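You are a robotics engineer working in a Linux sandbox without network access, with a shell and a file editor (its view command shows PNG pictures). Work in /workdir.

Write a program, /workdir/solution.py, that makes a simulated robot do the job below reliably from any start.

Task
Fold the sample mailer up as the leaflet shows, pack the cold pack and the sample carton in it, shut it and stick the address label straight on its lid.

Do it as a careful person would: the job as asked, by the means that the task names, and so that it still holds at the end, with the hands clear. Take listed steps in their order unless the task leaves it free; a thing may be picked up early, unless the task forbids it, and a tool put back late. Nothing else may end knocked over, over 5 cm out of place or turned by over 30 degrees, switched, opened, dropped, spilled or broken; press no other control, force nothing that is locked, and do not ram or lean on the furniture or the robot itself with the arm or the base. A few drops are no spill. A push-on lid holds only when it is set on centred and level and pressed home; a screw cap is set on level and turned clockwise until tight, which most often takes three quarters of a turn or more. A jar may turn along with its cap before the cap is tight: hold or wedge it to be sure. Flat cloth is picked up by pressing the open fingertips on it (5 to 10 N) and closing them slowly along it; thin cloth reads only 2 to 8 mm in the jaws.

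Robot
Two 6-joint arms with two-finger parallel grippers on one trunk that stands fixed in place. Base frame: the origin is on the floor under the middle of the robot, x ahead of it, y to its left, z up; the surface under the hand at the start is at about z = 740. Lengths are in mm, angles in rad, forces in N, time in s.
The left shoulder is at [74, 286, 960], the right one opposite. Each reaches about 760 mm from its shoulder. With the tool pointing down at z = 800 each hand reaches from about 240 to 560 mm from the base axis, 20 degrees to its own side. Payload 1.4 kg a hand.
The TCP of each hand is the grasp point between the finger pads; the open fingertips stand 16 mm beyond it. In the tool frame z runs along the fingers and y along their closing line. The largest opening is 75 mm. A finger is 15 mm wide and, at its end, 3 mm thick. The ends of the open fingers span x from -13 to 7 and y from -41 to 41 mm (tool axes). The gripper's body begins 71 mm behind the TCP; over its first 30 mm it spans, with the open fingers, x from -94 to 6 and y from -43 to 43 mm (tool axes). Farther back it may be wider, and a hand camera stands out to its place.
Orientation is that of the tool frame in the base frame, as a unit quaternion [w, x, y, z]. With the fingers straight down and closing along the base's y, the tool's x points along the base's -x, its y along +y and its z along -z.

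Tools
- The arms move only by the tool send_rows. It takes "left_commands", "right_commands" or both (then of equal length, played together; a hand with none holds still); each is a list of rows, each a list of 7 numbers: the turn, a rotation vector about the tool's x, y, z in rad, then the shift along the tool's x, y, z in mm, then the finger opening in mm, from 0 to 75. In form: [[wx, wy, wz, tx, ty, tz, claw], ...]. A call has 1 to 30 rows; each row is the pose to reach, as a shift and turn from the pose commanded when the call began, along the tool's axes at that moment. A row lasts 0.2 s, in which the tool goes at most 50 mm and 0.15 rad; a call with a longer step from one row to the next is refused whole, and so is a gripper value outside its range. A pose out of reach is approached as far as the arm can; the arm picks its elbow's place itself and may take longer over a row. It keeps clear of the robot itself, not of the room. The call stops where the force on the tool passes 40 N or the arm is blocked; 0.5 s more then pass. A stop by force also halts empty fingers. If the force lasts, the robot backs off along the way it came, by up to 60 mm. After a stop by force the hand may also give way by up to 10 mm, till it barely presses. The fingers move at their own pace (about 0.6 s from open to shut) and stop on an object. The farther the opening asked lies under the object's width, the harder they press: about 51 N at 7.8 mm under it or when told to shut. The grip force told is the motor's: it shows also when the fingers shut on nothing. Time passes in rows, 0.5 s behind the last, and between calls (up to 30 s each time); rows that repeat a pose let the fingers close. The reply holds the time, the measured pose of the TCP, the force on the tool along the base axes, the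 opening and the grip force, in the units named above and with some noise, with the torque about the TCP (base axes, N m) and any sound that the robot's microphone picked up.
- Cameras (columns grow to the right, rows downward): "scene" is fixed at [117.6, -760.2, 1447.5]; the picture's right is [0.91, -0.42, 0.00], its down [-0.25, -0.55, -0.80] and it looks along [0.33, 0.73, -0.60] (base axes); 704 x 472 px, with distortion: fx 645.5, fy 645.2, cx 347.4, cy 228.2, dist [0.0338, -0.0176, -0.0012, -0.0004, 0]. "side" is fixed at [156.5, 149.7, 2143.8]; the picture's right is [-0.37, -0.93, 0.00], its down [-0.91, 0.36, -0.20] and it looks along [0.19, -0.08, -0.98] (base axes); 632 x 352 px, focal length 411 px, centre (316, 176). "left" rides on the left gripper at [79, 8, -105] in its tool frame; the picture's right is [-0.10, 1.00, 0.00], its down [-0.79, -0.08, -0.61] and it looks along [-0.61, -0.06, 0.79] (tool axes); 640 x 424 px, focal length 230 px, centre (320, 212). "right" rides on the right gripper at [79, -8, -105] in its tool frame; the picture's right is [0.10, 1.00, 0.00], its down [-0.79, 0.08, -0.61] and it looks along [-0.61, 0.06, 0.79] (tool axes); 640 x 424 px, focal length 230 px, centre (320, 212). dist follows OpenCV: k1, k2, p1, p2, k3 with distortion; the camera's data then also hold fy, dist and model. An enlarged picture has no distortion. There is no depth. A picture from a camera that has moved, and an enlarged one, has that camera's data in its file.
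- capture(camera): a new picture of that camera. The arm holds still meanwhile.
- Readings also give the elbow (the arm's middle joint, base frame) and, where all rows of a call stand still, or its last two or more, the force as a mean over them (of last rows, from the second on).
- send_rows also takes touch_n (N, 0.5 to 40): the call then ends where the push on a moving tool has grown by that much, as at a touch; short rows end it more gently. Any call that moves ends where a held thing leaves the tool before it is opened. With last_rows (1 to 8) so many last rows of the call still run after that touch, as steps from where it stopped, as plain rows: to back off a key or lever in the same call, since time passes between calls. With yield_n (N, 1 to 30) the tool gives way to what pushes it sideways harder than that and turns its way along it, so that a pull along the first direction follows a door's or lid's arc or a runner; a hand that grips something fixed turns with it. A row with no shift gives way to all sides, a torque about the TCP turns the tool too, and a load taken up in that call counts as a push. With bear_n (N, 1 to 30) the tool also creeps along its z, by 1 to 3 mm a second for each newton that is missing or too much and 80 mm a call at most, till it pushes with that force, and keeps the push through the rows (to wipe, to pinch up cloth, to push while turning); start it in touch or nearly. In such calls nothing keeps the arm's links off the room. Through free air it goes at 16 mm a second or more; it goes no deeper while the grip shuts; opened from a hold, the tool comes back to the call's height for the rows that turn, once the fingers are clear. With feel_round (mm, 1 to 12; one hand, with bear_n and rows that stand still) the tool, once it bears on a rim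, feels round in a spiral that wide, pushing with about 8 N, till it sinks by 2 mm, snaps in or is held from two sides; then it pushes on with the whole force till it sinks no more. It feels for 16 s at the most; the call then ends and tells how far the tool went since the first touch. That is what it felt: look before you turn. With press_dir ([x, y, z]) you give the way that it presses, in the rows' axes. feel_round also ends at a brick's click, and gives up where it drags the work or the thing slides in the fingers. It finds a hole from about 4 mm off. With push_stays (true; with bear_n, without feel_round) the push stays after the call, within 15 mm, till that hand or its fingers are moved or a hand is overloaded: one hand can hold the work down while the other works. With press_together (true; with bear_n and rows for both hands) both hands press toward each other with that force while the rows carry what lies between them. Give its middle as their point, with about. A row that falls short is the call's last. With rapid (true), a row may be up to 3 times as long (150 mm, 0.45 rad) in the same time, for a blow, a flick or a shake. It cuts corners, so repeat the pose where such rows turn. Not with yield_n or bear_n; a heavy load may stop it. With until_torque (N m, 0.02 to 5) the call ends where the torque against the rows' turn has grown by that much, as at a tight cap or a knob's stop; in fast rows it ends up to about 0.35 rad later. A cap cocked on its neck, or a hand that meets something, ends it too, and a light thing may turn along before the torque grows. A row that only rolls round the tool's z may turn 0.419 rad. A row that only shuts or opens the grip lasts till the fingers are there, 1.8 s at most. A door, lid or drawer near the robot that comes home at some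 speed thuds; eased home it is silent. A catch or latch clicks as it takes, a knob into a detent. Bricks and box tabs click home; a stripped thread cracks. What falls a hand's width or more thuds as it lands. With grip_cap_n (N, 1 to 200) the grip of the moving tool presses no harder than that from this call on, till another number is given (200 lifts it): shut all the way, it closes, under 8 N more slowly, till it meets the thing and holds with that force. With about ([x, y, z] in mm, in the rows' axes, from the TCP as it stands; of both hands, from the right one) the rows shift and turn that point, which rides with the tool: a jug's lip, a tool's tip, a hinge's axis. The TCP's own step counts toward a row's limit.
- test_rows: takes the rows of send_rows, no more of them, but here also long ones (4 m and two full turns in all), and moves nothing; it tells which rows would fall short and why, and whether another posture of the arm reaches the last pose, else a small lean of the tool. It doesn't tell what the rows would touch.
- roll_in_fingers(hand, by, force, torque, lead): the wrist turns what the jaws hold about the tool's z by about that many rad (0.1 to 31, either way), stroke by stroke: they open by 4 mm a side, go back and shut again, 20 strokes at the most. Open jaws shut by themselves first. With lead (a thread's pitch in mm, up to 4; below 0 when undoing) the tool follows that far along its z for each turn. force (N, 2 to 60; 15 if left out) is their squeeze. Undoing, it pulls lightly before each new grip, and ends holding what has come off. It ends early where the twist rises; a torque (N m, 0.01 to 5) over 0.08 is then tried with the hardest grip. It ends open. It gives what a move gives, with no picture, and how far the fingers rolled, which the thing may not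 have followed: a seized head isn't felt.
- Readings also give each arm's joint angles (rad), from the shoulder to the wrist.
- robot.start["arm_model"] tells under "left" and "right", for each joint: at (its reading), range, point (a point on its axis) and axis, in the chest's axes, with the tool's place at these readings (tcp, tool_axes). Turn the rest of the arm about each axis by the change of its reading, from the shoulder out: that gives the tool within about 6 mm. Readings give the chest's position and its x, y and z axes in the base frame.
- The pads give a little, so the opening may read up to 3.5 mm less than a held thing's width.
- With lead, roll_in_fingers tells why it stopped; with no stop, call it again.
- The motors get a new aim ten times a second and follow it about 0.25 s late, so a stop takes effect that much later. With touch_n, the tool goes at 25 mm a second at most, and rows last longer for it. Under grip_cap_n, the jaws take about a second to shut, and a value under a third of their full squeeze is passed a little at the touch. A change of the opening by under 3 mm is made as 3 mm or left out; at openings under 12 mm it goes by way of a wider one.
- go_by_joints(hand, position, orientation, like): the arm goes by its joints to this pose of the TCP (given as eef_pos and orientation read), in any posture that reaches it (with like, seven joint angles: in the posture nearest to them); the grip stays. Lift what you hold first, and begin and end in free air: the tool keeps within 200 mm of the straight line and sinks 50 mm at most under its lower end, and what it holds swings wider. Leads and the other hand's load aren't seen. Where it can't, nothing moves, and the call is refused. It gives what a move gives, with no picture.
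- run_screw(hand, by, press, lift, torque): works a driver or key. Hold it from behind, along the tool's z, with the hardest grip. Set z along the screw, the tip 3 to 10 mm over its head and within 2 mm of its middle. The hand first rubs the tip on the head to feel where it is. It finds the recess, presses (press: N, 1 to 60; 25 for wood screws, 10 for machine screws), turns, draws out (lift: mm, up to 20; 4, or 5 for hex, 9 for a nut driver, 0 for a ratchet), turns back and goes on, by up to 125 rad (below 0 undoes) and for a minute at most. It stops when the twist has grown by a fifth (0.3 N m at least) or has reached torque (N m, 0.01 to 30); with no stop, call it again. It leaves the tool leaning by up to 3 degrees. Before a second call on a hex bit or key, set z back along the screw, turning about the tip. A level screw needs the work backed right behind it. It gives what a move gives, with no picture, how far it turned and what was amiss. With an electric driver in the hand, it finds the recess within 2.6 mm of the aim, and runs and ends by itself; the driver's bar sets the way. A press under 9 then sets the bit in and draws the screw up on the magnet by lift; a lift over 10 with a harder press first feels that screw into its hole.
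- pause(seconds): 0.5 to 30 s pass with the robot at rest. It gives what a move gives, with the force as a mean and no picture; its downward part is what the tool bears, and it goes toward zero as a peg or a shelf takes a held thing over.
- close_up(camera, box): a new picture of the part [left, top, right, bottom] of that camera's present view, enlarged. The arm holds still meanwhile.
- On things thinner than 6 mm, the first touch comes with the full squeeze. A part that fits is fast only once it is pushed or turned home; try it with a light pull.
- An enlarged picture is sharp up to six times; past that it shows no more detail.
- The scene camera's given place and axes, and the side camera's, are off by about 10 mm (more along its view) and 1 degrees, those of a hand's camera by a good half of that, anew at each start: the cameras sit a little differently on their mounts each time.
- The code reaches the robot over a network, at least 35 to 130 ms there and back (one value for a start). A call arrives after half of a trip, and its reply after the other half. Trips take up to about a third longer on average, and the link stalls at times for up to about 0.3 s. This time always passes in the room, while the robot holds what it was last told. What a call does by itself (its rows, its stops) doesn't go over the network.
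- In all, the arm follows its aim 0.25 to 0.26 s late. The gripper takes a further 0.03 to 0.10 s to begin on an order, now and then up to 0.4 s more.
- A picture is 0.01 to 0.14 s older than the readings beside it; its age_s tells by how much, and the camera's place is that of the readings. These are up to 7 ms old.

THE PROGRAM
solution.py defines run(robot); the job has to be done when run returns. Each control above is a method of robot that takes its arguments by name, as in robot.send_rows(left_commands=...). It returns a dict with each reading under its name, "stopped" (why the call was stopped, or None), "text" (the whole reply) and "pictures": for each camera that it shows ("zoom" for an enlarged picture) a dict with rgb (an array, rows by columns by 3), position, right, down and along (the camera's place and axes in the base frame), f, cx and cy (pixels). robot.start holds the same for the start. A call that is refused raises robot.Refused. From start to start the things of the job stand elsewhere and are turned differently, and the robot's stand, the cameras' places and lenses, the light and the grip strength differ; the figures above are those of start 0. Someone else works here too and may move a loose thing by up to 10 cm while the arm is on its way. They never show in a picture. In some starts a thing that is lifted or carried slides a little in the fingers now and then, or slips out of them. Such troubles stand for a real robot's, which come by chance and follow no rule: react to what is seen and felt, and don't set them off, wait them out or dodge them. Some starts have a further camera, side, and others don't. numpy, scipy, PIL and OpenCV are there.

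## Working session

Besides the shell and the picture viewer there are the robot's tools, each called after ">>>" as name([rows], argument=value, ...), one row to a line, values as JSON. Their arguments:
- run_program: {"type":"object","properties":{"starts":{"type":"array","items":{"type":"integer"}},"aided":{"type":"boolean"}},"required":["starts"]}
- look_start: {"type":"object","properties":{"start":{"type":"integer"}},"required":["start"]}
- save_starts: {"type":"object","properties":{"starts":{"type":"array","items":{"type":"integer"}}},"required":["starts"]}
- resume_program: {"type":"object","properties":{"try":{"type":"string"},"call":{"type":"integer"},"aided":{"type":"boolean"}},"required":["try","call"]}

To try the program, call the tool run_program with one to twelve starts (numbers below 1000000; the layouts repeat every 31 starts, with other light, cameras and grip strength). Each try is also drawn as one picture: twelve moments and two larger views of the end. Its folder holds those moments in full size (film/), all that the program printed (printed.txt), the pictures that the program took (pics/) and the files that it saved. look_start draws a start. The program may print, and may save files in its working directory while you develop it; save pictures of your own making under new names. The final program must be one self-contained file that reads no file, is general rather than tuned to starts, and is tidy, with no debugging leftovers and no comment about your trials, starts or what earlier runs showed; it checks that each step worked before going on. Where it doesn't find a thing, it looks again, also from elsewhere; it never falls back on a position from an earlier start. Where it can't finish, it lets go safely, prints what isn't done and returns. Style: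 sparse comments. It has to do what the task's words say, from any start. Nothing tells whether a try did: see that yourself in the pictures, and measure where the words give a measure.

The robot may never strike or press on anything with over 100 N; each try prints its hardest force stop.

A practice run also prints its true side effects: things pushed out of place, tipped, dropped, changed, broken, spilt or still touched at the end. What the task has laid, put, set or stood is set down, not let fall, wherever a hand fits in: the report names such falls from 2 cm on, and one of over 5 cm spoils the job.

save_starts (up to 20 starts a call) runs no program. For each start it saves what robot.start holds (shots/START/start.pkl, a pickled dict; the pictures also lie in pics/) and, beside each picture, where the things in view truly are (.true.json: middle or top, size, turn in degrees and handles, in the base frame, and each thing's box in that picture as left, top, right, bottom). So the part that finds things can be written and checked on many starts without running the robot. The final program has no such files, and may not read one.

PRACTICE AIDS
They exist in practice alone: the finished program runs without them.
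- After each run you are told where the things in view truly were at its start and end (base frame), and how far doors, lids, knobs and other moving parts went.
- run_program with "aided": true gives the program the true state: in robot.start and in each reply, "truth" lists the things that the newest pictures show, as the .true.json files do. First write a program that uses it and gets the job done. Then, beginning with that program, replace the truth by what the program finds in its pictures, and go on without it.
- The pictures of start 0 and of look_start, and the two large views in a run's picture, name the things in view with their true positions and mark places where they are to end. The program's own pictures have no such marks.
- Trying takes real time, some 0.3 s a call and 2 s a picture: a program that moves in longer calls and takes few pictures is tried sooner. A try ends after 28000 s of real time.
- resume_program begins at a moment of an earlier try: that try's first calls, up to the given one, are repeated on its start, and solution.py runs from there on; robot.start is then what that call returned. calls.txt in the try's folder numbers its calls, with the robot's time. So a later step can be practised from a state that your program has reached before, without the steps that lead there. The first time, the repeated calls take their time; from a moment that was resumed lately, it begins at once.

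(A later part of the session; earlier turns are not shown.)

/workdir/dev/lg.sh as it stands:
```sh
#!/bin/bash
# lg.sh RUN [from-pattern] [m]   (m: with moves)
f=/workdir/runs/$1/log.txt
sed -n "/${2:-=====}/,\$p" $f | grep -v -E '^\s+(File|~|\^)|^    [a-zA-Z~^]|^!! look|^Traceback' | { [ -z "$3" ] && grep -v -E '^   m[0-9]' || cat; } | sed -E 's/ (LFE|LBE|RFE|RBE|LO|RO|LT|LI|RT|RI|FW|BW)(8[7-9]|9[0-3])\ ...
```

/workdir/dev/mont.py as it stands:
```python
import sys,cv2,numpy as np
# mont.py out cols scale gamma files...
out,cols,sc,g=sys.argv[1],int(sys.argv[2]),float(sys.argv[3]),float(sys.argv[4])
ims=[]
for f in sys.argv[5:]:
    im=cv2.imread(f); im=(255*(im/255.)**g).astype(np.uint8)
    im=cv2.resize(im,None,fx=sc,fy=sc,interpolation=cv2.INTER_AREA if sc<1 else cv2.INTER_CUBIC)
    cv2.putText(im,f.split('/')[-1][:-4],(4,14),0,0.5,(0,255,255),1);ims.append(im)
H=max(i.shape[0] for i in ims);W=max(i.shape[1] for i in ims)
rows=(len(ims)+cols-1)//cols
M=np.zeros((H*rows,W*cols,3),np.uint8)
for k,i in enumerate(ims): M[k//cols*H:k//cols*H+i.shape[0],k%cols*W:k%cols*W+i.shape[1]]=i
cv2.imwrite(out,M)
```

View /workdir/tmp/m1.png

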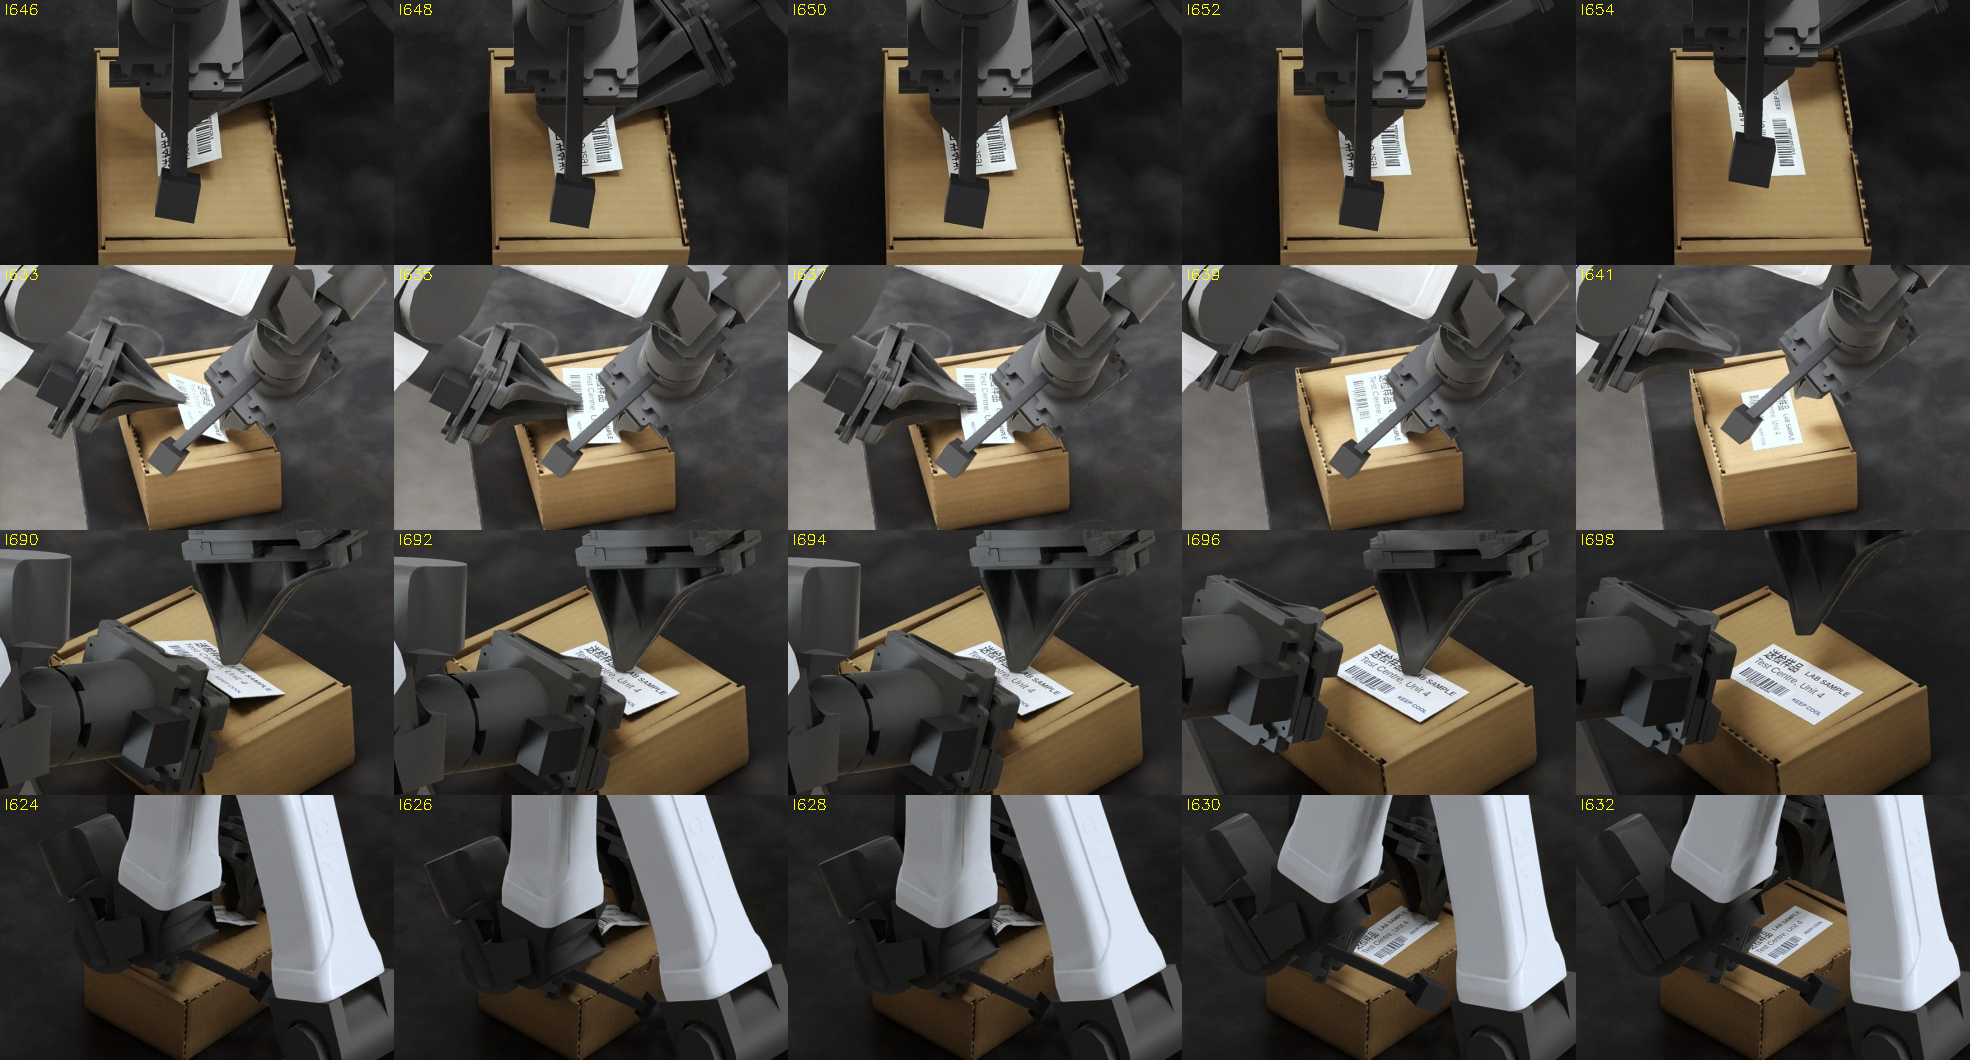

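```bash
cd /workdir; for d in runs/09[5-9]_* runs/10[0-3]_*; do r=$(basename $d); L=$(dev/lg.sh $r "===== 9" m 2>/dev/null| sed -E 's/ dq.*//'); p=$(echo "$L" | grep -m1 "> peel_label" | cut -d' ' -f4-); [ -z "$p" ] && continue; pin=$(echo "$L" | grep -m1 -E "press_label.*F \[.* -[48]\]" | cut -d' ' -f4-); fh=$(echo "$L" | grep -m1 fit_held | cut -d' ' -f4-); y=$(echo "$L" | sed -n '/fit_held/,/lookout/p' | grep "^ label" | sed -E 's/.*\] +([-0-9.]+) tilt.*/\1/' | paste -sd' '); echo "$r | $p | $pin | $y"; done; sed -n 1,200p dev/harness.py | grep -n "lab" ; cat dev/t_lab.py
```

```text
097_start9 | left 115 -90 3 | r [-15 16 78] lag [0 0 0] F [0 0 -8] g44 | 
099_start1 | right 75 90 6 | l [48 12 72] lag [0 -3 2] F [0 0 -8] g0 | 0.1 0.1 0.1 -0.9
099_start13 | left 75 90 3 | r [-39 17 73] lag [-1 -4 7] F [0 0 -8] g0 | 1.0 1.0 1.0 1.0
099_start20 | right 120 -90 27 | l [15 15 70] lag [-2 -1 1] F [0 0 -8] g44 | 2.1 1.1 1.1 1.1
099_start9 | left 50 -90 3 | r [-38 18 72] lag [-1 5 11] F [0 0 -8] g0 | -37.2 -37.2 -37.2 -37.2
100_start38 | right 105 -90 9 | l [-7 15 71] lag [-1 2 0] F [0 0 -8] g0 | -0.3 -0.3 -0.3 -0.3
100_start39 | right 110 -90 15 | l [-7 15 71] lag [1 3 3] F [0 0 -8] g0 | 0.1 1.1 1.1 2.1
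100_start46 | left 25 90 6 | r [-49 0 71] lag [0 0 6] F [0 0 -8] g20 | 0.1 0.1 -0.9 -0.9
100_start53 | left 55 -90 3 | r [-38 18 72] lag [-1 -9 8] F [0 0 -8] g0 | -0.2 -0.2 -5.2 -5.2 -0.3 -0.3 -4.3 -5.3
100_start59 | left 25 90 3 | r [-49 0 71] lag [0 3 6] F [0 0 -8] g20 | 0.7 1.7 -0.3 -0.3
103_start62 | right 110 -90 6 | l [-7 11 72] lag [1 1 2] F [0 0 -4] g0 | -0.2 -0.2 6.8 6.8 1.8 2.8
103_start64 | right 90 -90 9 | l [-8 14 71] lag [0 -1 1] F [0 0 -4] g0 | -0.4 0.6 4.6 3.6 1.6 1.6
103_start65 | left 55 -90 3 | r [-38 15 75] lag [1 -1 1] F [0 -1 -4] g0 | -0.3 0.7 -7.3 -7.3 -7.3 -8.3
103_start66 | right 95 -90 3 | l [20 14 71] lag [0 0 0] F [0 0 -4] g0 | 0.2 0.2 2.2 2.2 5.2 5.2
103_start68 | right 145 -90 3 | l [-15 0 71] lag [4 3 4] F [0 0 -4] g20 | -0.5 -1.5 0.5 0.5 0.5 0.5
103_start71 | left 115 -90 6 | r [13 17 71] lag [1 1 2] F [0 0 -4] g0 | 1.2 3.2 3.2 2.2 2.2 3.2
103_start72 | right 155 -90 9 | l [-16 0 69] lag [2 1 4] F [0 0 -4] g20 | -0.3 -1.3 -0.3 -0.3 -0.3 -0.3
103_start73 | right 115 -90 3 | l [15 11 70] lag [0 0 -2] F [0 0 -4] g44 | -0.6 -0.6 0.4 0.4 0.4 0.4
103_start74 | left 70 -90 3 | r [-41 17 73] lag [1 -1 4] F [0 -1 -4] g0 | 0.3 0.3 -6.7 -6.7 -1.7 -2.7
103_start80 | left 25 90 12 | r [-45 0 72] lag [5 6 7] F [0 0 -4] g20 | 1.9 1.9 0.9 0.9 4.9 4.9
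103_start83 | left 25 90 6 | r [-44 0 74] lag [0 2 6] F [0 0 -4] g20 | 1.4 1.4 0.4 0.4 0.4 -0.6
103_start88 | right 120 -90 9 | l [21 11 72] lag [-1 0 1] F [0 0 -4] g0 | 0.3 -0.7 3.3 3.3 3.3 3.3
109:for _n in('fold_flap','release_flap','peel_label','turn_mailer','seat_tabs','put_down'): traced(_n,lambda b,*a:'gaps %s %s'%(b.gap('left'),b.gap('right')))
156:        if 'lab' in FLAGS and any(x in stack(4) for x in('lay_label','peel_label')) and ROBOT.n>0 and not k.get('free'):
159:            if t: X=inv(b.M)@b.off@flat(*t['centre'][:2],t['yaw'],t['centre'][2]);print('  label',ROBOT.n,X[:3,3],'%.1f'%yaw_of(X),'tilt',t.get('tilt'))
import sys;sys.path.insert(0,'/workdir/dev')
from rooms import *
S6=dict(enumerate([(380,70,-80),(380,70,-80),(388,120,-77),(380,90,-80),(388,100,-77),(365,40,-87),(395,90,-77),(372,160,-77),(380,100,-80),(380,140,-80),(380,70,-80),(365,40,-87),(380,130,-87),(410,130,-87),(380,80,-80),(380,130,-80),(380,130,-80),(380,70,-80),(358,30,-90),(380,110,-80),(380,110,-80),(395,140,-74),(380,80,-80),(380,110,-80),(380,100,-80),(380,110,-80),(425,80,-80),(380,110,-80),(380,110,-80),(380,70,-80),(380,110,-80)]))
def one(s):
    b=bench(s);b.angles=dict.fromkeys(CREASES,90.);b.M=flat(*S6[s])
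    for g in GOODS: del b.room.blocks[g]
    b.approach=b.do=b.look=lambda *a,**k:None
    t0=time.time();w=takings(b);n=0
    while n<3 and turn_mailer(b,w): n+=1
    p=plan_label(b,b.M,w);tk=[x[0] for x in w if x[1:]==p[1]][0]
    return ' '.join(map(str,(s,n,b.M[:2,3].round(),round(yaw_of(b.M)),'%.2f take %.2f best %.2f'%(p[0],tk,w[0][0]),p[1:],'%.1fs'%(time.time()-t0))))
if __name__=='__main__':
    from multiprocessing import Pool
    for o in Pool(2).imap(one,list(map(int,sys.argv[1:])) or range(31)): print(o,flush=True)
```

```bash
cd /workdir; cat dev/harness.py; cat dev/build.py; cat dev/ld.py
```

```text
# ---- development harness
from scipy.optimize import least_squares
import pickle,base64,zlib,time,sys,io,traceback
np.set_printoptions(precision=1,suppress=True,linewidth=200)
T0=time.time();_print=print;LOGF=open('log.txt','w');NOTES=[]
def print(*a): _print(*a,file=LOGF,flush=True)
def flag(*a): print('!!',*a);NOTES.append('[%d] '%ROBOT.n+' '.join(map(str,a)))
class Counted:
    def __init__(s,robot,n=0): s._r=robot;s.n=n;s.start=robot.start;s.Refused=robot.Refused;s.truth={};s.last={};s.pics=0
    def shot(s,tag):
        s.n+=1;r=s._r.capture(camera='scene');cv2.imwrite(f'{tag}{s.n:03d}.jpg',r['pictures']['scene']['rgb'][:,:,::-1],[1,92])
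    def __getattr__(s,k):
        def f(**a):
            s.n+=1;r=getattr(s._r,k)(**a)
            if k in('capture','close_up'):
                s.pics+=1;s.last={t['name'].replace('sample mailer ',''):t for t in r.get('truth') or []};s.truth.update(s.last);RECENT.update(s.last)
            elif k!='pause': RECENT.clear()
            if r.get('stopped'):
                flag('stop in',stack(),str(r['stopped'])[:110]);s.shot('stop')
            x=[l for l in r['text'].split('\n') if not l.startswith(('left_','right_','chest','t:','left joints','right joints','stopped','stops so far','heard: nothing')) and 'f, cx and cy' not in l and l]
            if x and k in('send_rows','pause','go_by_joints'):
                print('  [%d]'%s.n,stack(1),str(x)[:260],r.get('heard',''))
                if 'reach' in str(x) or 'leant' in str(x): NOTES.append('[%d] %s %s'%(s.n,stack(1),str(x).replace('out of reach, approached as far as the arm can','')[:130]))
            return r
        return f
RECENT={}
def stack(n=2):
    f=sys._getframe();L=[]
    while f:
        if f.f_code.co_name not in('stack','f','follow','do','hold','approach','let_go','carry','travel','lift_off','sweep','repeated','<genexpr>','send','logged','look','fit_mailer','g','sighting','sight_near'): L.append(f.f_code.co_name)
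        f=f.f_back
    return '<'.join(L[:n])
class Pk(pickle.Pickler):
    def persistent_id(s,o):
        if isinstance(o,Counted): return 'robot'
        if isinstance(o,type) and o.__name__ in globals() and globals()[o.__name__] is o: return 'cls:'+o.__name__
def checkpoint(name,b):
    with open(f'ck_{name}.pkl','wb') as f: Pk(f).dump((ROBOT.n,name,b))
    print('CK',name,'call',ROBOT.n,'pics',ROBOT.pics,'%.0fs'%(time.time()-T0))
LONG={'front wall':'front','back wall':'back','lid':'lid','tuck flap':'tuck'}
for _h in HANDS: LONG.update({_h+' front ear':_h+' front ear',_h+' back ear':_h+' back ear',_h+' outer wall':_h+' outer',_h+' wall top':_h+' top',_h+' inner wall':_h+' inner',_h+' lid wing':_h+' wing'})
def short(c): return {'front':'FW','back':'BW','lid':'LID','tuck':'TK'}.get(c) or ''.join(w[0].upper() for w in c.split())
def true_state(t):
    A={LONG[k]:v['now'] for k,v in t.items() if k in LONG};m=t.get('sample mailer')
    if m is None: return None,A
    P=[vec(0,0,0)];Q=[vec(*m['centre'])]
    for k,v in t.items():
        p=LONG.get(k,'')
        if p.endswith('outer'): P.append(vec(PANELS[p][1][0],0,0));Q.append(v['pivot'])
        if p in('front','back'): P.append(vec(0,PANELS[p][1][1],0));Q.append(v['pivot'])
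        if p.endswith('inner') and p.replace('inner','outer') in A and p.replace('inner','top') in A: P.append(spot(p,A,PANELS[p][1][0],0));Q.append(v['pivot'])
    P,Q=np.array(P,float),np.array(Q,float)
    x=least_squares(lambda x:np.r_[(tf(flat(*x),P)-Q)[:,:2].ravel(),wrap(x[2]-m['yaw'])],[*m['centre'][:2],m['yaw']]).x
    return flat(*x),A
def fmt(T): return '(%.0f %.0f %.1f)'%(*T[:2,3],yaw_of(T))
def fmt1(T): return '(%.1f %.1f %.1f)'%(*T[:2,3],yaw_of(T))
def angs(A): return ' '.join(f'{short(c)}{A[c]:.0f}' for c in CREASES if c in A and abs(A[c])>1.5)
def wh(b,h,tag=''): print(' ',tag,h,'goal',b.goal(h)[:3,3],'is',b.tip(h)[:3,3],'F',b.axes(h).T@b.rig.reply[h+'_wrist_force'],'gap',b.rig.arms[h].gap)
def snap(b,tag='',cam='scene',room=60):
    v=b.rig.zoom(cam,np.vstack([mailer_points(b.M,b.angles)+d for d in room*np.vstack([np.eye(3),-np.eye(3)[:2]])]))
    if v: cv2.imwrite(f's{ROBOT.n:03d}_{tag}.jpg',v.rgb[:,:,::-1],[1,92])
    M,A=true_state(RECENT);print('  snap',tag,ROBOT.n,fmt1(inv(b.M)@b.off@M) if M is not None else '',angs(A))
def logged(step,args):
    b=args[0]
    if isinstance(b,Rehearsal): return step(*args)
    name=step.__name__+''.join('_'+a.split()[0] for a in args[1:] if isinstance(a,str))
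    if 'hold' not in name: print('>',name,ROBOT.n)
    try: ok=step(*args)
    except Miss as e: flag('miss',name,e);raise
    if not ok: flag('failed',name,'gaps',b.gap('left'),b.gap('right'),angs(b.angles))
    return ok
_fit=fit_mailer
def fit_mailer(views,M0,A0,loose,far=False):
    t=time.time();M,A,share=_fit(views,M0,A0,loose,far);TM,TA=true_state(RECENT);b=BENCH
    if TM is not None: TM=b.off@TM
    if 'keep' in FLAGS:
        V=[dict(v.__dict__,rgb=cv2.imencode('.png',v.rgb)[1]) for v in views];pickle.dump((V,M0,A0,loose,far,TM,TA,stack(),M,A,share),open(f'look{ROBOT.n:03d}.pkl','wb'))
    bad={c:A[c]-TA[c] for c in TA if abs(A[c]-TA[c])>(5 if c in loose or c in('front','back','lid') else 12)};D=inv(TM)@M if TM is not None else np.eye(4)
    print('  look',ROBOT.n,stack(1),''.join(v.name[:2]+' ' for v in views)+'share %.2f'%share,'moved',fmt1(inv(M0)@M),'err',fmt1(D) if TM is not None else '?','|',angs(TA or A),'| off',' '.join(f'{short(c)}{d:+.0f}' for c,d in bad.items()),'%.1fs'%(time.time()-t))
    if bad or np.linalg.norm(D[:2,3])>3.5 or abs(yaw_of(D))>2 or share<=.52:
        if 'quiet' not in FLAGS: flag('look',stack(1),'%.2f'%share,fmt1(D),' '.join(f'{short(c)}{d:+.0f}' for c,d in bad.items()))
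    if 'truth' in FLAGS: return M if TM is None else TM,{**A0,**TA},1
    return M,A,share
_calibrate=calibrate
def calibrate(b,count):
    ok=_calibrate(b,count);M=true_state(RECENT)[0]
    if ok and M is not None: b.off=b.M@inv(M)
    print('calibrated',ok,fmt(b.M),'vs true',fmt1(inv(M)@b.M) if M is not None else '');return ok
_sighting=sighting
def sighting(view,name,near=None):
    T=_sighting(view,name,near);t=ROBOT.last.get(name)
    if view.name in HANDS and stack(1)!='<listcomp>':
        o='  sight %d %s %s '%(ROBOT.n,stack(1),name)+(fmt(T) if T is not None else 'none')
        if t:
            X=BENCH.off@flat(*t['centre'][:2],t['yaw']);o+=' true %s z%.0f tilt %s'%(fmt(X),t['centre'][2],t.get('tilt'))
        print(o)
    return T
def traced(name,after=None):
    f=globals()[name]
    def g(b,*a):
        if isinstance(b,Rehearsal): return f(b,*a)
        print('>',name,ROBOT.n,*[x for x in a if isinstance(x,(str,int))]);r=f(b,*a)
        if after: print('  ',after(b,*a))
        return r
    globals()[name]=g
traced('push_blank',lambda b:'%s true %s'%(fmt(b.M),ROBOT.last.get('sample mailer',{}).get('centre')))
traced('slide',lambda b,n,m:'%s by %s now %s'%(n,m[:2,3],fmt(b.things[n])))
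for _n in('fold_flap','release_flap','peel_label','turn_mailer','seat_tabs','put_down'): traced(_n,lambda b,*a:'gaps %s %s'%(b.gap('left'),b.gap('right')))
def run(robot):
    global ROBOT,BENCH
    ROBOT=Counted(robot);k0=0
    if STATE:
        class U(pickle.Unpickler):
            def persistent_load(s,p): return ROBOT if p=='robot' else globals()[p[4:]]
        ROBOT.n,k0,b=U(io.BytesIO(zlib.decompress(base64.b64decode(STATE)))).load()
    else: b=Bench(ROBOT);b.off=np.eye(4)
    BENCH=b;end='done';b.__dict__.setdefault('fetching',False)
    if STATE and 'under' not in b.room.__dict__: note(b,LABEL,b.things[LABEL])
    for a in b.rig.arms.values(): a.__dict__.setdefault('trim',np.zeros(6))
    try:
        if 'experiment' in globals(): return experiment(b)
        for k,(name,step) in enumerate(STEPS):
            if k0<=k<int(FLAGS.get('stop',99)):
                print('=====',k,name);step(b)
                for v in b.rig.lenses.values(): v.rgb=None
                if k==0: print('leaflet',fmt(b.room.blocks['leaflet'].place@shift(-150,0,0)),'edge',fmt(b.room.edge))
                if k==1: print('sites',*map(fmt,b.sites))
                checkpoint(k+1,b)
        if 'stop' not in FLAGS: withdraw(b)
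    except Exception as e:
        end='ENDED in %d %s: %r'%(k if 'k' in locals() else -1,name if 'k' in locals() else '',e);print(traceback.format_exc())
        if not isinstance(e,Trouble): end+=traceback.format_exc()[-500:]
        else:
            snap(b,'end')
            try: withdraw(b)
            except Exception as e2: end+=' withdraw: %r'%e2
    finally:
        print(end);_print('\n'.join(NOTES[-12:]));_print(end,'calls',ROBOT.n,'pics',ROBOT.pics,'%.0fs'%(time.time()-T0))
_do=Bench.do
def do(b,hand,legs,*a,**k):
    r=_do(b,hand,legs,*a,**k)
    if not isinstance(b,Rehearsal) and any(x and x in FLAGS.get('trace','').split(',') for x in stack(3).split('<')):
        n=ROBOT.n;v=b.rig.zoom(FLAGS.get('cam','scene'),np.vstack([mailer_points(b.M,b.angles)+d for d in 20*np.vstack([np.eye(3),-np.eye(3)[:2]])]))
        if v: cv2.imwrite(f't{n:03d}.jpg',v.rgb[:,:,::-1],[1,92])
        M,A=true_state(RECENT);arm=b.rig.arms[hand]
        print('   %d %s'%(n,hand[0]),b.goal(hand)[:3,3].round().astype(int),'lag',(b.goal(hand)-b.tip(hand))[:3,3].round().astype(int),'F',b.axes(hand).T@arm.force,'g%.0f'%arm.gap,fmt(inv(b.M)@b.off@M) if M is not None else '',angs(A))
    return r
Bench.do=do
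_follow=Rig.follow
def follow(rig,hand,legs,*a,**k):
    r=_follow(rig,hand,legs,*a,**k);b=BENCH;arm=rig.arms[hand]
    if b.M is not None:
        g=b.goal(hand);t=b.tip(hand);q=arm.command;m=np.minimum(q-LOW,HIGH-q)
        print('   m%d %s %s'%(ROBOT.n,stack(1),hand[0]),g[:3,3].round().astype(int),'lag',(g-t)[:3,3].round().astype(int),'F',(b.axes(hand).T@arm.force).round().astype(int),'g%.0f'%arm.gap,'dq',(1000*(q-arm.q)).round().astype(int),'J%d:%.2f'%(m.argmin()+1,m.min()) if m.min()<.1 else '')
        if 'lab' in FLAGS and any(x in stack(4) for x in('lay_label','peel_label')) and ROBOT.n>0 and not k.get('free'):
            v=rig.zoom('scene',tf(b.M,[(-100,-80,60),(100,80,100),(100,-80,60),(-100,80,100)]));t=ROBOT.last.get(LABEL)
            if v: cv2.imwrite(f'l{ROBOT.n:03d}.jpg',v.rgb[:,:,::-1],[1,92])
            if t: X=inv(b.M)@b.off@flat(*t['centre'][:2],t['yaw'],t['centre'][2]);print('  label',ROBOT.n,X[:3,3],'%.1f'%yaw_of(X),'tilt',t.get('tilt'))
    return r
Rig.follow=follow
_settle=Rig.settle
def settle(rig,hand,*a):
    n=ROBOT.n;arm=rig.arms[hand];e=(arm.goal-arm.true())[:3,3];_settle(rig,hand,*a);print('   m%d settle %d'%(ROBOT.n,ROBOT.n-n),e,(arm.goal-arm.true())[:3,3])
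Rig.settle=settle
traced('stand_back',lambda b,*a:angs(b.angles))
traced('right_again')
_fit_held=fit_held
def fit_held(view,tip,grip):
    r=_fit_held(view,tip,grip);t=ROBOT.last.get(LABEL);o=''
    if t: o='true '+fmt1(inv(tip@inv(grip))@BENCH.off@flat(*t['centre'][:2],t['yaw'],t['centre'][2]))+' tilt %s'%t.get('tilt')
    print('  fit_held',ROBOT.n,None if r is None else fmt1(grip@inv(r)),o);return r
import sys,glob,base64,zlib
# build.py                      -> the plain program
# build.py dev [flags] [ck.pkl] [extra.py] -> with the development overlay
s=''.join(open(f).read() for f in sorted(glob.glob('/workdir/src/?_*.py')))
if len(sys.argv)>1:
    a=sys.argv[2:];ck=[x for x in a if x.endswith('.pkl')];ex=[x for x in a if x.endswith('.py')]
    s=s.replace("if step(*args):","if logged(step, args):")
    s=s.replace("agreed = misfit <","print('misfit %.2f sights'%misfit,len(self.sights));agreed = misfit <")
    s+='\nFLAGS=%r\n'%dict((x+'=1').split('=')[:2] for x in a if x not in ck+ex)
    s+='STATE=%r\n'%(base64.b64encode(zlib.compress(open(ck[0],'rb').read())).decode() if ck else None)
    s+=open('/workdir/dev/harness.py').read()+''.join(open(x).read() for x in ex)
compile(s,'solution.py','exec');open('/workdir/solution.py','w').write(s)
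import sys,pickle,glob,time;sys.path.insert(0,'/workdir/dev')
from opt import *
def load(p):
    class U(pickle.Unpickler):
        def persistent_load(s,p): return None if p=='robot' else globals()[p[4:]]
    return U(open(p,'rb')).load()[2]
def residuals(b):
    sv=b.survey
    for view,place,CM,w,ends in sv.sights:
        arm=b.rig.arms.get(view.name)
        cam=arm.base@forward(view.name,view.q+arm.offsets+FLEX*gravity(view.name,view.q)-LASH*view.sense)@arm.mount if arm else b.rig.mounts[view.name]@view.told
        E=inv(cam@CM)@flat(*sv.places[place]);r=np.r_[rotvec(E[:3,:3]),E[:3,3]]
        print(view.name,place,np.degrees(r[:3]),r[3:],'w %.1f'%np.linalg.norm(w@r),None if ends is None else (view.pixels(tf(inv(arm.mount),finger_ends(view.gap)))-ends).ravel())
    print((sv.unknowns/sv.spread))
if __name__=='__main__': residuals(load(sys.argv[1]))
```

```bash
cd /workdir; sed -n '655,673p' runs/103_start71/calls.txt | cut -c1-220; ls runs/103_start71/film; cat dev/opt.py | head -30; cat dev/t_self.py | head -50; grep -n "def tool" -A12 src/*.py; grep -n "def park" -A6 src/*.py; python dev/mont.py tmp/m1.png 3 0.8 1 runs/103_start71/l655.jpg runs/103_start71/l661.jpg runs/103_start71/l663.jpg runs/103_start71/s668_end.jpg $(ls runs/103_start71/film/* | tail -2)
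```

```text
655 1234.8 s close_up
656 1237.8 s send_rows
657 1237.8 s close_up
658 1239.2 s send_rows
659 1239.3 s close_up
660 1244.4 s send_rows
661 1244.5 s close_up
662 1246.5 s send_rows
663 1246.6 s close_up
664 1247.4 s go_by_joints
665 1249.2 s send_rows
666 1250.0 s go_by_joints
667 1251.2 s send_rows
668 1251.3 s close_up
669 1252.1 s go_by_joints
670 1253.3 s send_rows
671 1254.1 s go_by_joints
672 1255.3 s send_rows
00_0s.png
01_46s.png
02_94s.png
03_146s.png
04_201s.png
05_281s.png
06_438s.png
07_641s.png
08_793s.png
09_906s.png
10_1127s.png
11_1255s.png
import glob,itertools,numpy as np
exec(''.join(open(f).read() for f in sorted(glob.glob('/workdir/src/?_*.py'))))
np.set_printoptions(precision=1,suppress=True,linewidth=200)
BALL=np.vstack([np.eye(3),-np.eye(3),[(a,b,c) for a in(-1,1) for b in(-1,1) for c in(-1,1)]]);BALL=BALL/np.linalg.norm(BALL,axis=1)[:,None]
PLACES=((380,0),(405,0),(380,80),(405,80))
def cloud(h,q,claw,depth=45):
    H=hull(claw);pts=links(h,q)[1]
    return np.vstack([tf(forward(h,q),H[H[:,2]<-depth])]+[p+38*BALL for p in(pts[3],pts[4],.7*pts[3]+.3*pts[2])])
def poly_dist(Q,poly):
    A=poly;B=np.roll(poly,-1,0);d=B-A;t=np.clip(((Q[:,None]-A)*d).sum(-1)/(d*d).sum(-1),0,1)
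    dist=np.linalg.norm(Q[:,None]-A-t[...,None]*d,axis=-1).min(1)
    cr=((A[:,1]>Q[:,None,1])!=(B[:,1]>Q[:,None,1]))&(Q[:,None,0]<d[:,0]*(Q[:,None,1]-A[:,1])/(d[:,1]+1e-12)+A[:,0])
    return np.where(cr.sum(1)%2,0,dist)
def dense(gap):
    P=[(x,s*(gap/2+t),-d) for d in range(0,88,6) for s in(-1,1) for t in(0,3+.2*d) for x in np.linspace(7,-13-.75*max(0,d-25),2+d//12)]
    P+=[(x,y,z) for x in np.linspace(-94,6,11) for y in np.linspace(-48,48,9) for z in(-87,-102,-117) if z==-87 or abs(y)==48 or x in(-94,6)]
    H=hull(gap);return np.vstack([P,H[H[:,2]<-118],H[-8:]])
def panels(T,angles,gap=0,skip=(),depth=25):
    H=dense(gap);P=tf(T,H[H[:,2]<-depth]);out={}
    for p in PANELS:
        F=frame(p,angles)
        if p in skip or abs(F[2,2]-1)<1e-6: continue
        Q=tf(inv(F),P);out[p]=np.hypot(poly_dist(Q[:,:2],PANELS[p][3]),Q[:,2]-CARD/2).min()
    return out
def rate(hand,T,force=(0,0,0),states=(),gap=0,others=(),skip=(),places=PLACES,depth=25):
    """T, force in left-hand coordinates; others: poses of the other hand in its left-hand coordinates"""
    W=for_hand(hand,T);F=np.array(force)*(SIDE[hand],1,1);r=dict(joint=9,beam=999,hands=999)
    for x,y in places:
        M=flat(x,y,-90);q=inverse(hand,M@W)
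        if q is None: return -9,{}
import sys,re;sys.path.insert(0,'/workdir/dev')
from ld import *
D=[x for r in('098_start0','098_start3') for x in pickle.load(open(f'/workdir/runs/{r}/self.pkl','rb'))]
PAIRS=[];CLEAR=[];odd=0
for hand,seq,text in D:
    h=other(hand);m=re.search(r'(\w+) hand would fall short.*?\(row (\d+): (.*?); short by (\S+) mm',text)
    if not m: CLEAR.append({hand:seq[hand][-1],h:seq[h][-1]});continue
    r=int(m[2])-1
    if m[1]!=h or r<6 or 'other arm' not in m[3] or text.count('would fall')>1: odd+=1;continue
    A,B=forward(h,seq[h][r-1]),forward(h,seq[h][r]);s=1-float(m[4])/apart(A,B)[0]
    PAIRS.append({hand:seq[hand][-1],h:seq[h][r-1]+(seq[h][r]-seq[h][r-1])*np.clip(s,0,1)})
def arm(h,q):
    a=Arm(h);a.q=q;a.gap=0;a.error=lambda *x:0;return a
def dist(p):
    o=[]
    for h in HANDS:
        P=body(h,p[h],hull(0));S=arm(other(h),p[other(h)]).solids()
        d=np.array([distances(P[:,None],[s]) for s in S]);i,j=np.unravel_index(d.argmin(),d.shape);o.append((d.min(),h,i,j))
    return o
if __name__=='__main__':
    print(len(PAIRS),len(CLEAR),odd);H=hull(0);n=len(H)
    R=[dist(p) for p in PAIRS];d=np.array([min(r)[0] for r in R]);print(np.percentile(d,[0,5,25,50,75,90,95,99,100]))
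    for r in sorted(R,key=lambda r:-min(r)[0])[:25]:
        x=min(r);print('%.0f'%x[0],x[1],'solid',x[2],H[x[3]] if x[3]<n else x[3]-n, '%.0f'%max(r)[0])
    print(np.percentile([min(dist(p))[0] for p in CLEAR],[0,5,25,50]))
src/e_box.py:50:def tool(point, heading=90.0, tilt=0.0, roll=0.0, lean=0.0):
src/e_box.py-51-    """A tip pose in the mailer's frame, for the left hand.
src/e_box.py-52-
src/e_box.py-53-    The fingers tilt so that they point toward heading, and lean to its left. With no roll the jaws close across that
src/e_box.py-54-    heading and the camera is underneath; roll turns the hand counterclockwise as seen from above.
src/e_box.py-55-    """
src/e_box.py-56-    return pose(rz(heading) @ ry(-tilt) @ rx(lean) @ rz(roll) @ DOWN, point)
src/e_box.py-57-
src/e_box.py-58-
src/e_box.py-59-def for_hand(hand, T):
src/e_box.py-60-    """The left hand's pose, or its mirror image for the right hand."""
src/e_box.py-61-    return T if hand == "left" else np.diag([-1.0, 1, 1, 1]) @ T @ np.diag([1.0, -1, 1, 1])
src/e_box.py-62-
src/d_cal.py:10:def park(hand):
src/d_cal.py-11-    return aimed((230, 470 * SIDE[hand], 940), 35 * SIDE[hand])
src/d_cal.py-12-
src/d_cal.py-13-
src/d_cal.py-14-ARM_SPREAD = [0.012] * 3 + [0.025] * 3 + [0.008] * 3 + [4] * 3 + [0.005] * 3 + [4] * 3
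src/d_cal.py-15-CAMERA_SPREAD = [0.015] * 3 + [15] * 3
src/d_cal.py-16-
```

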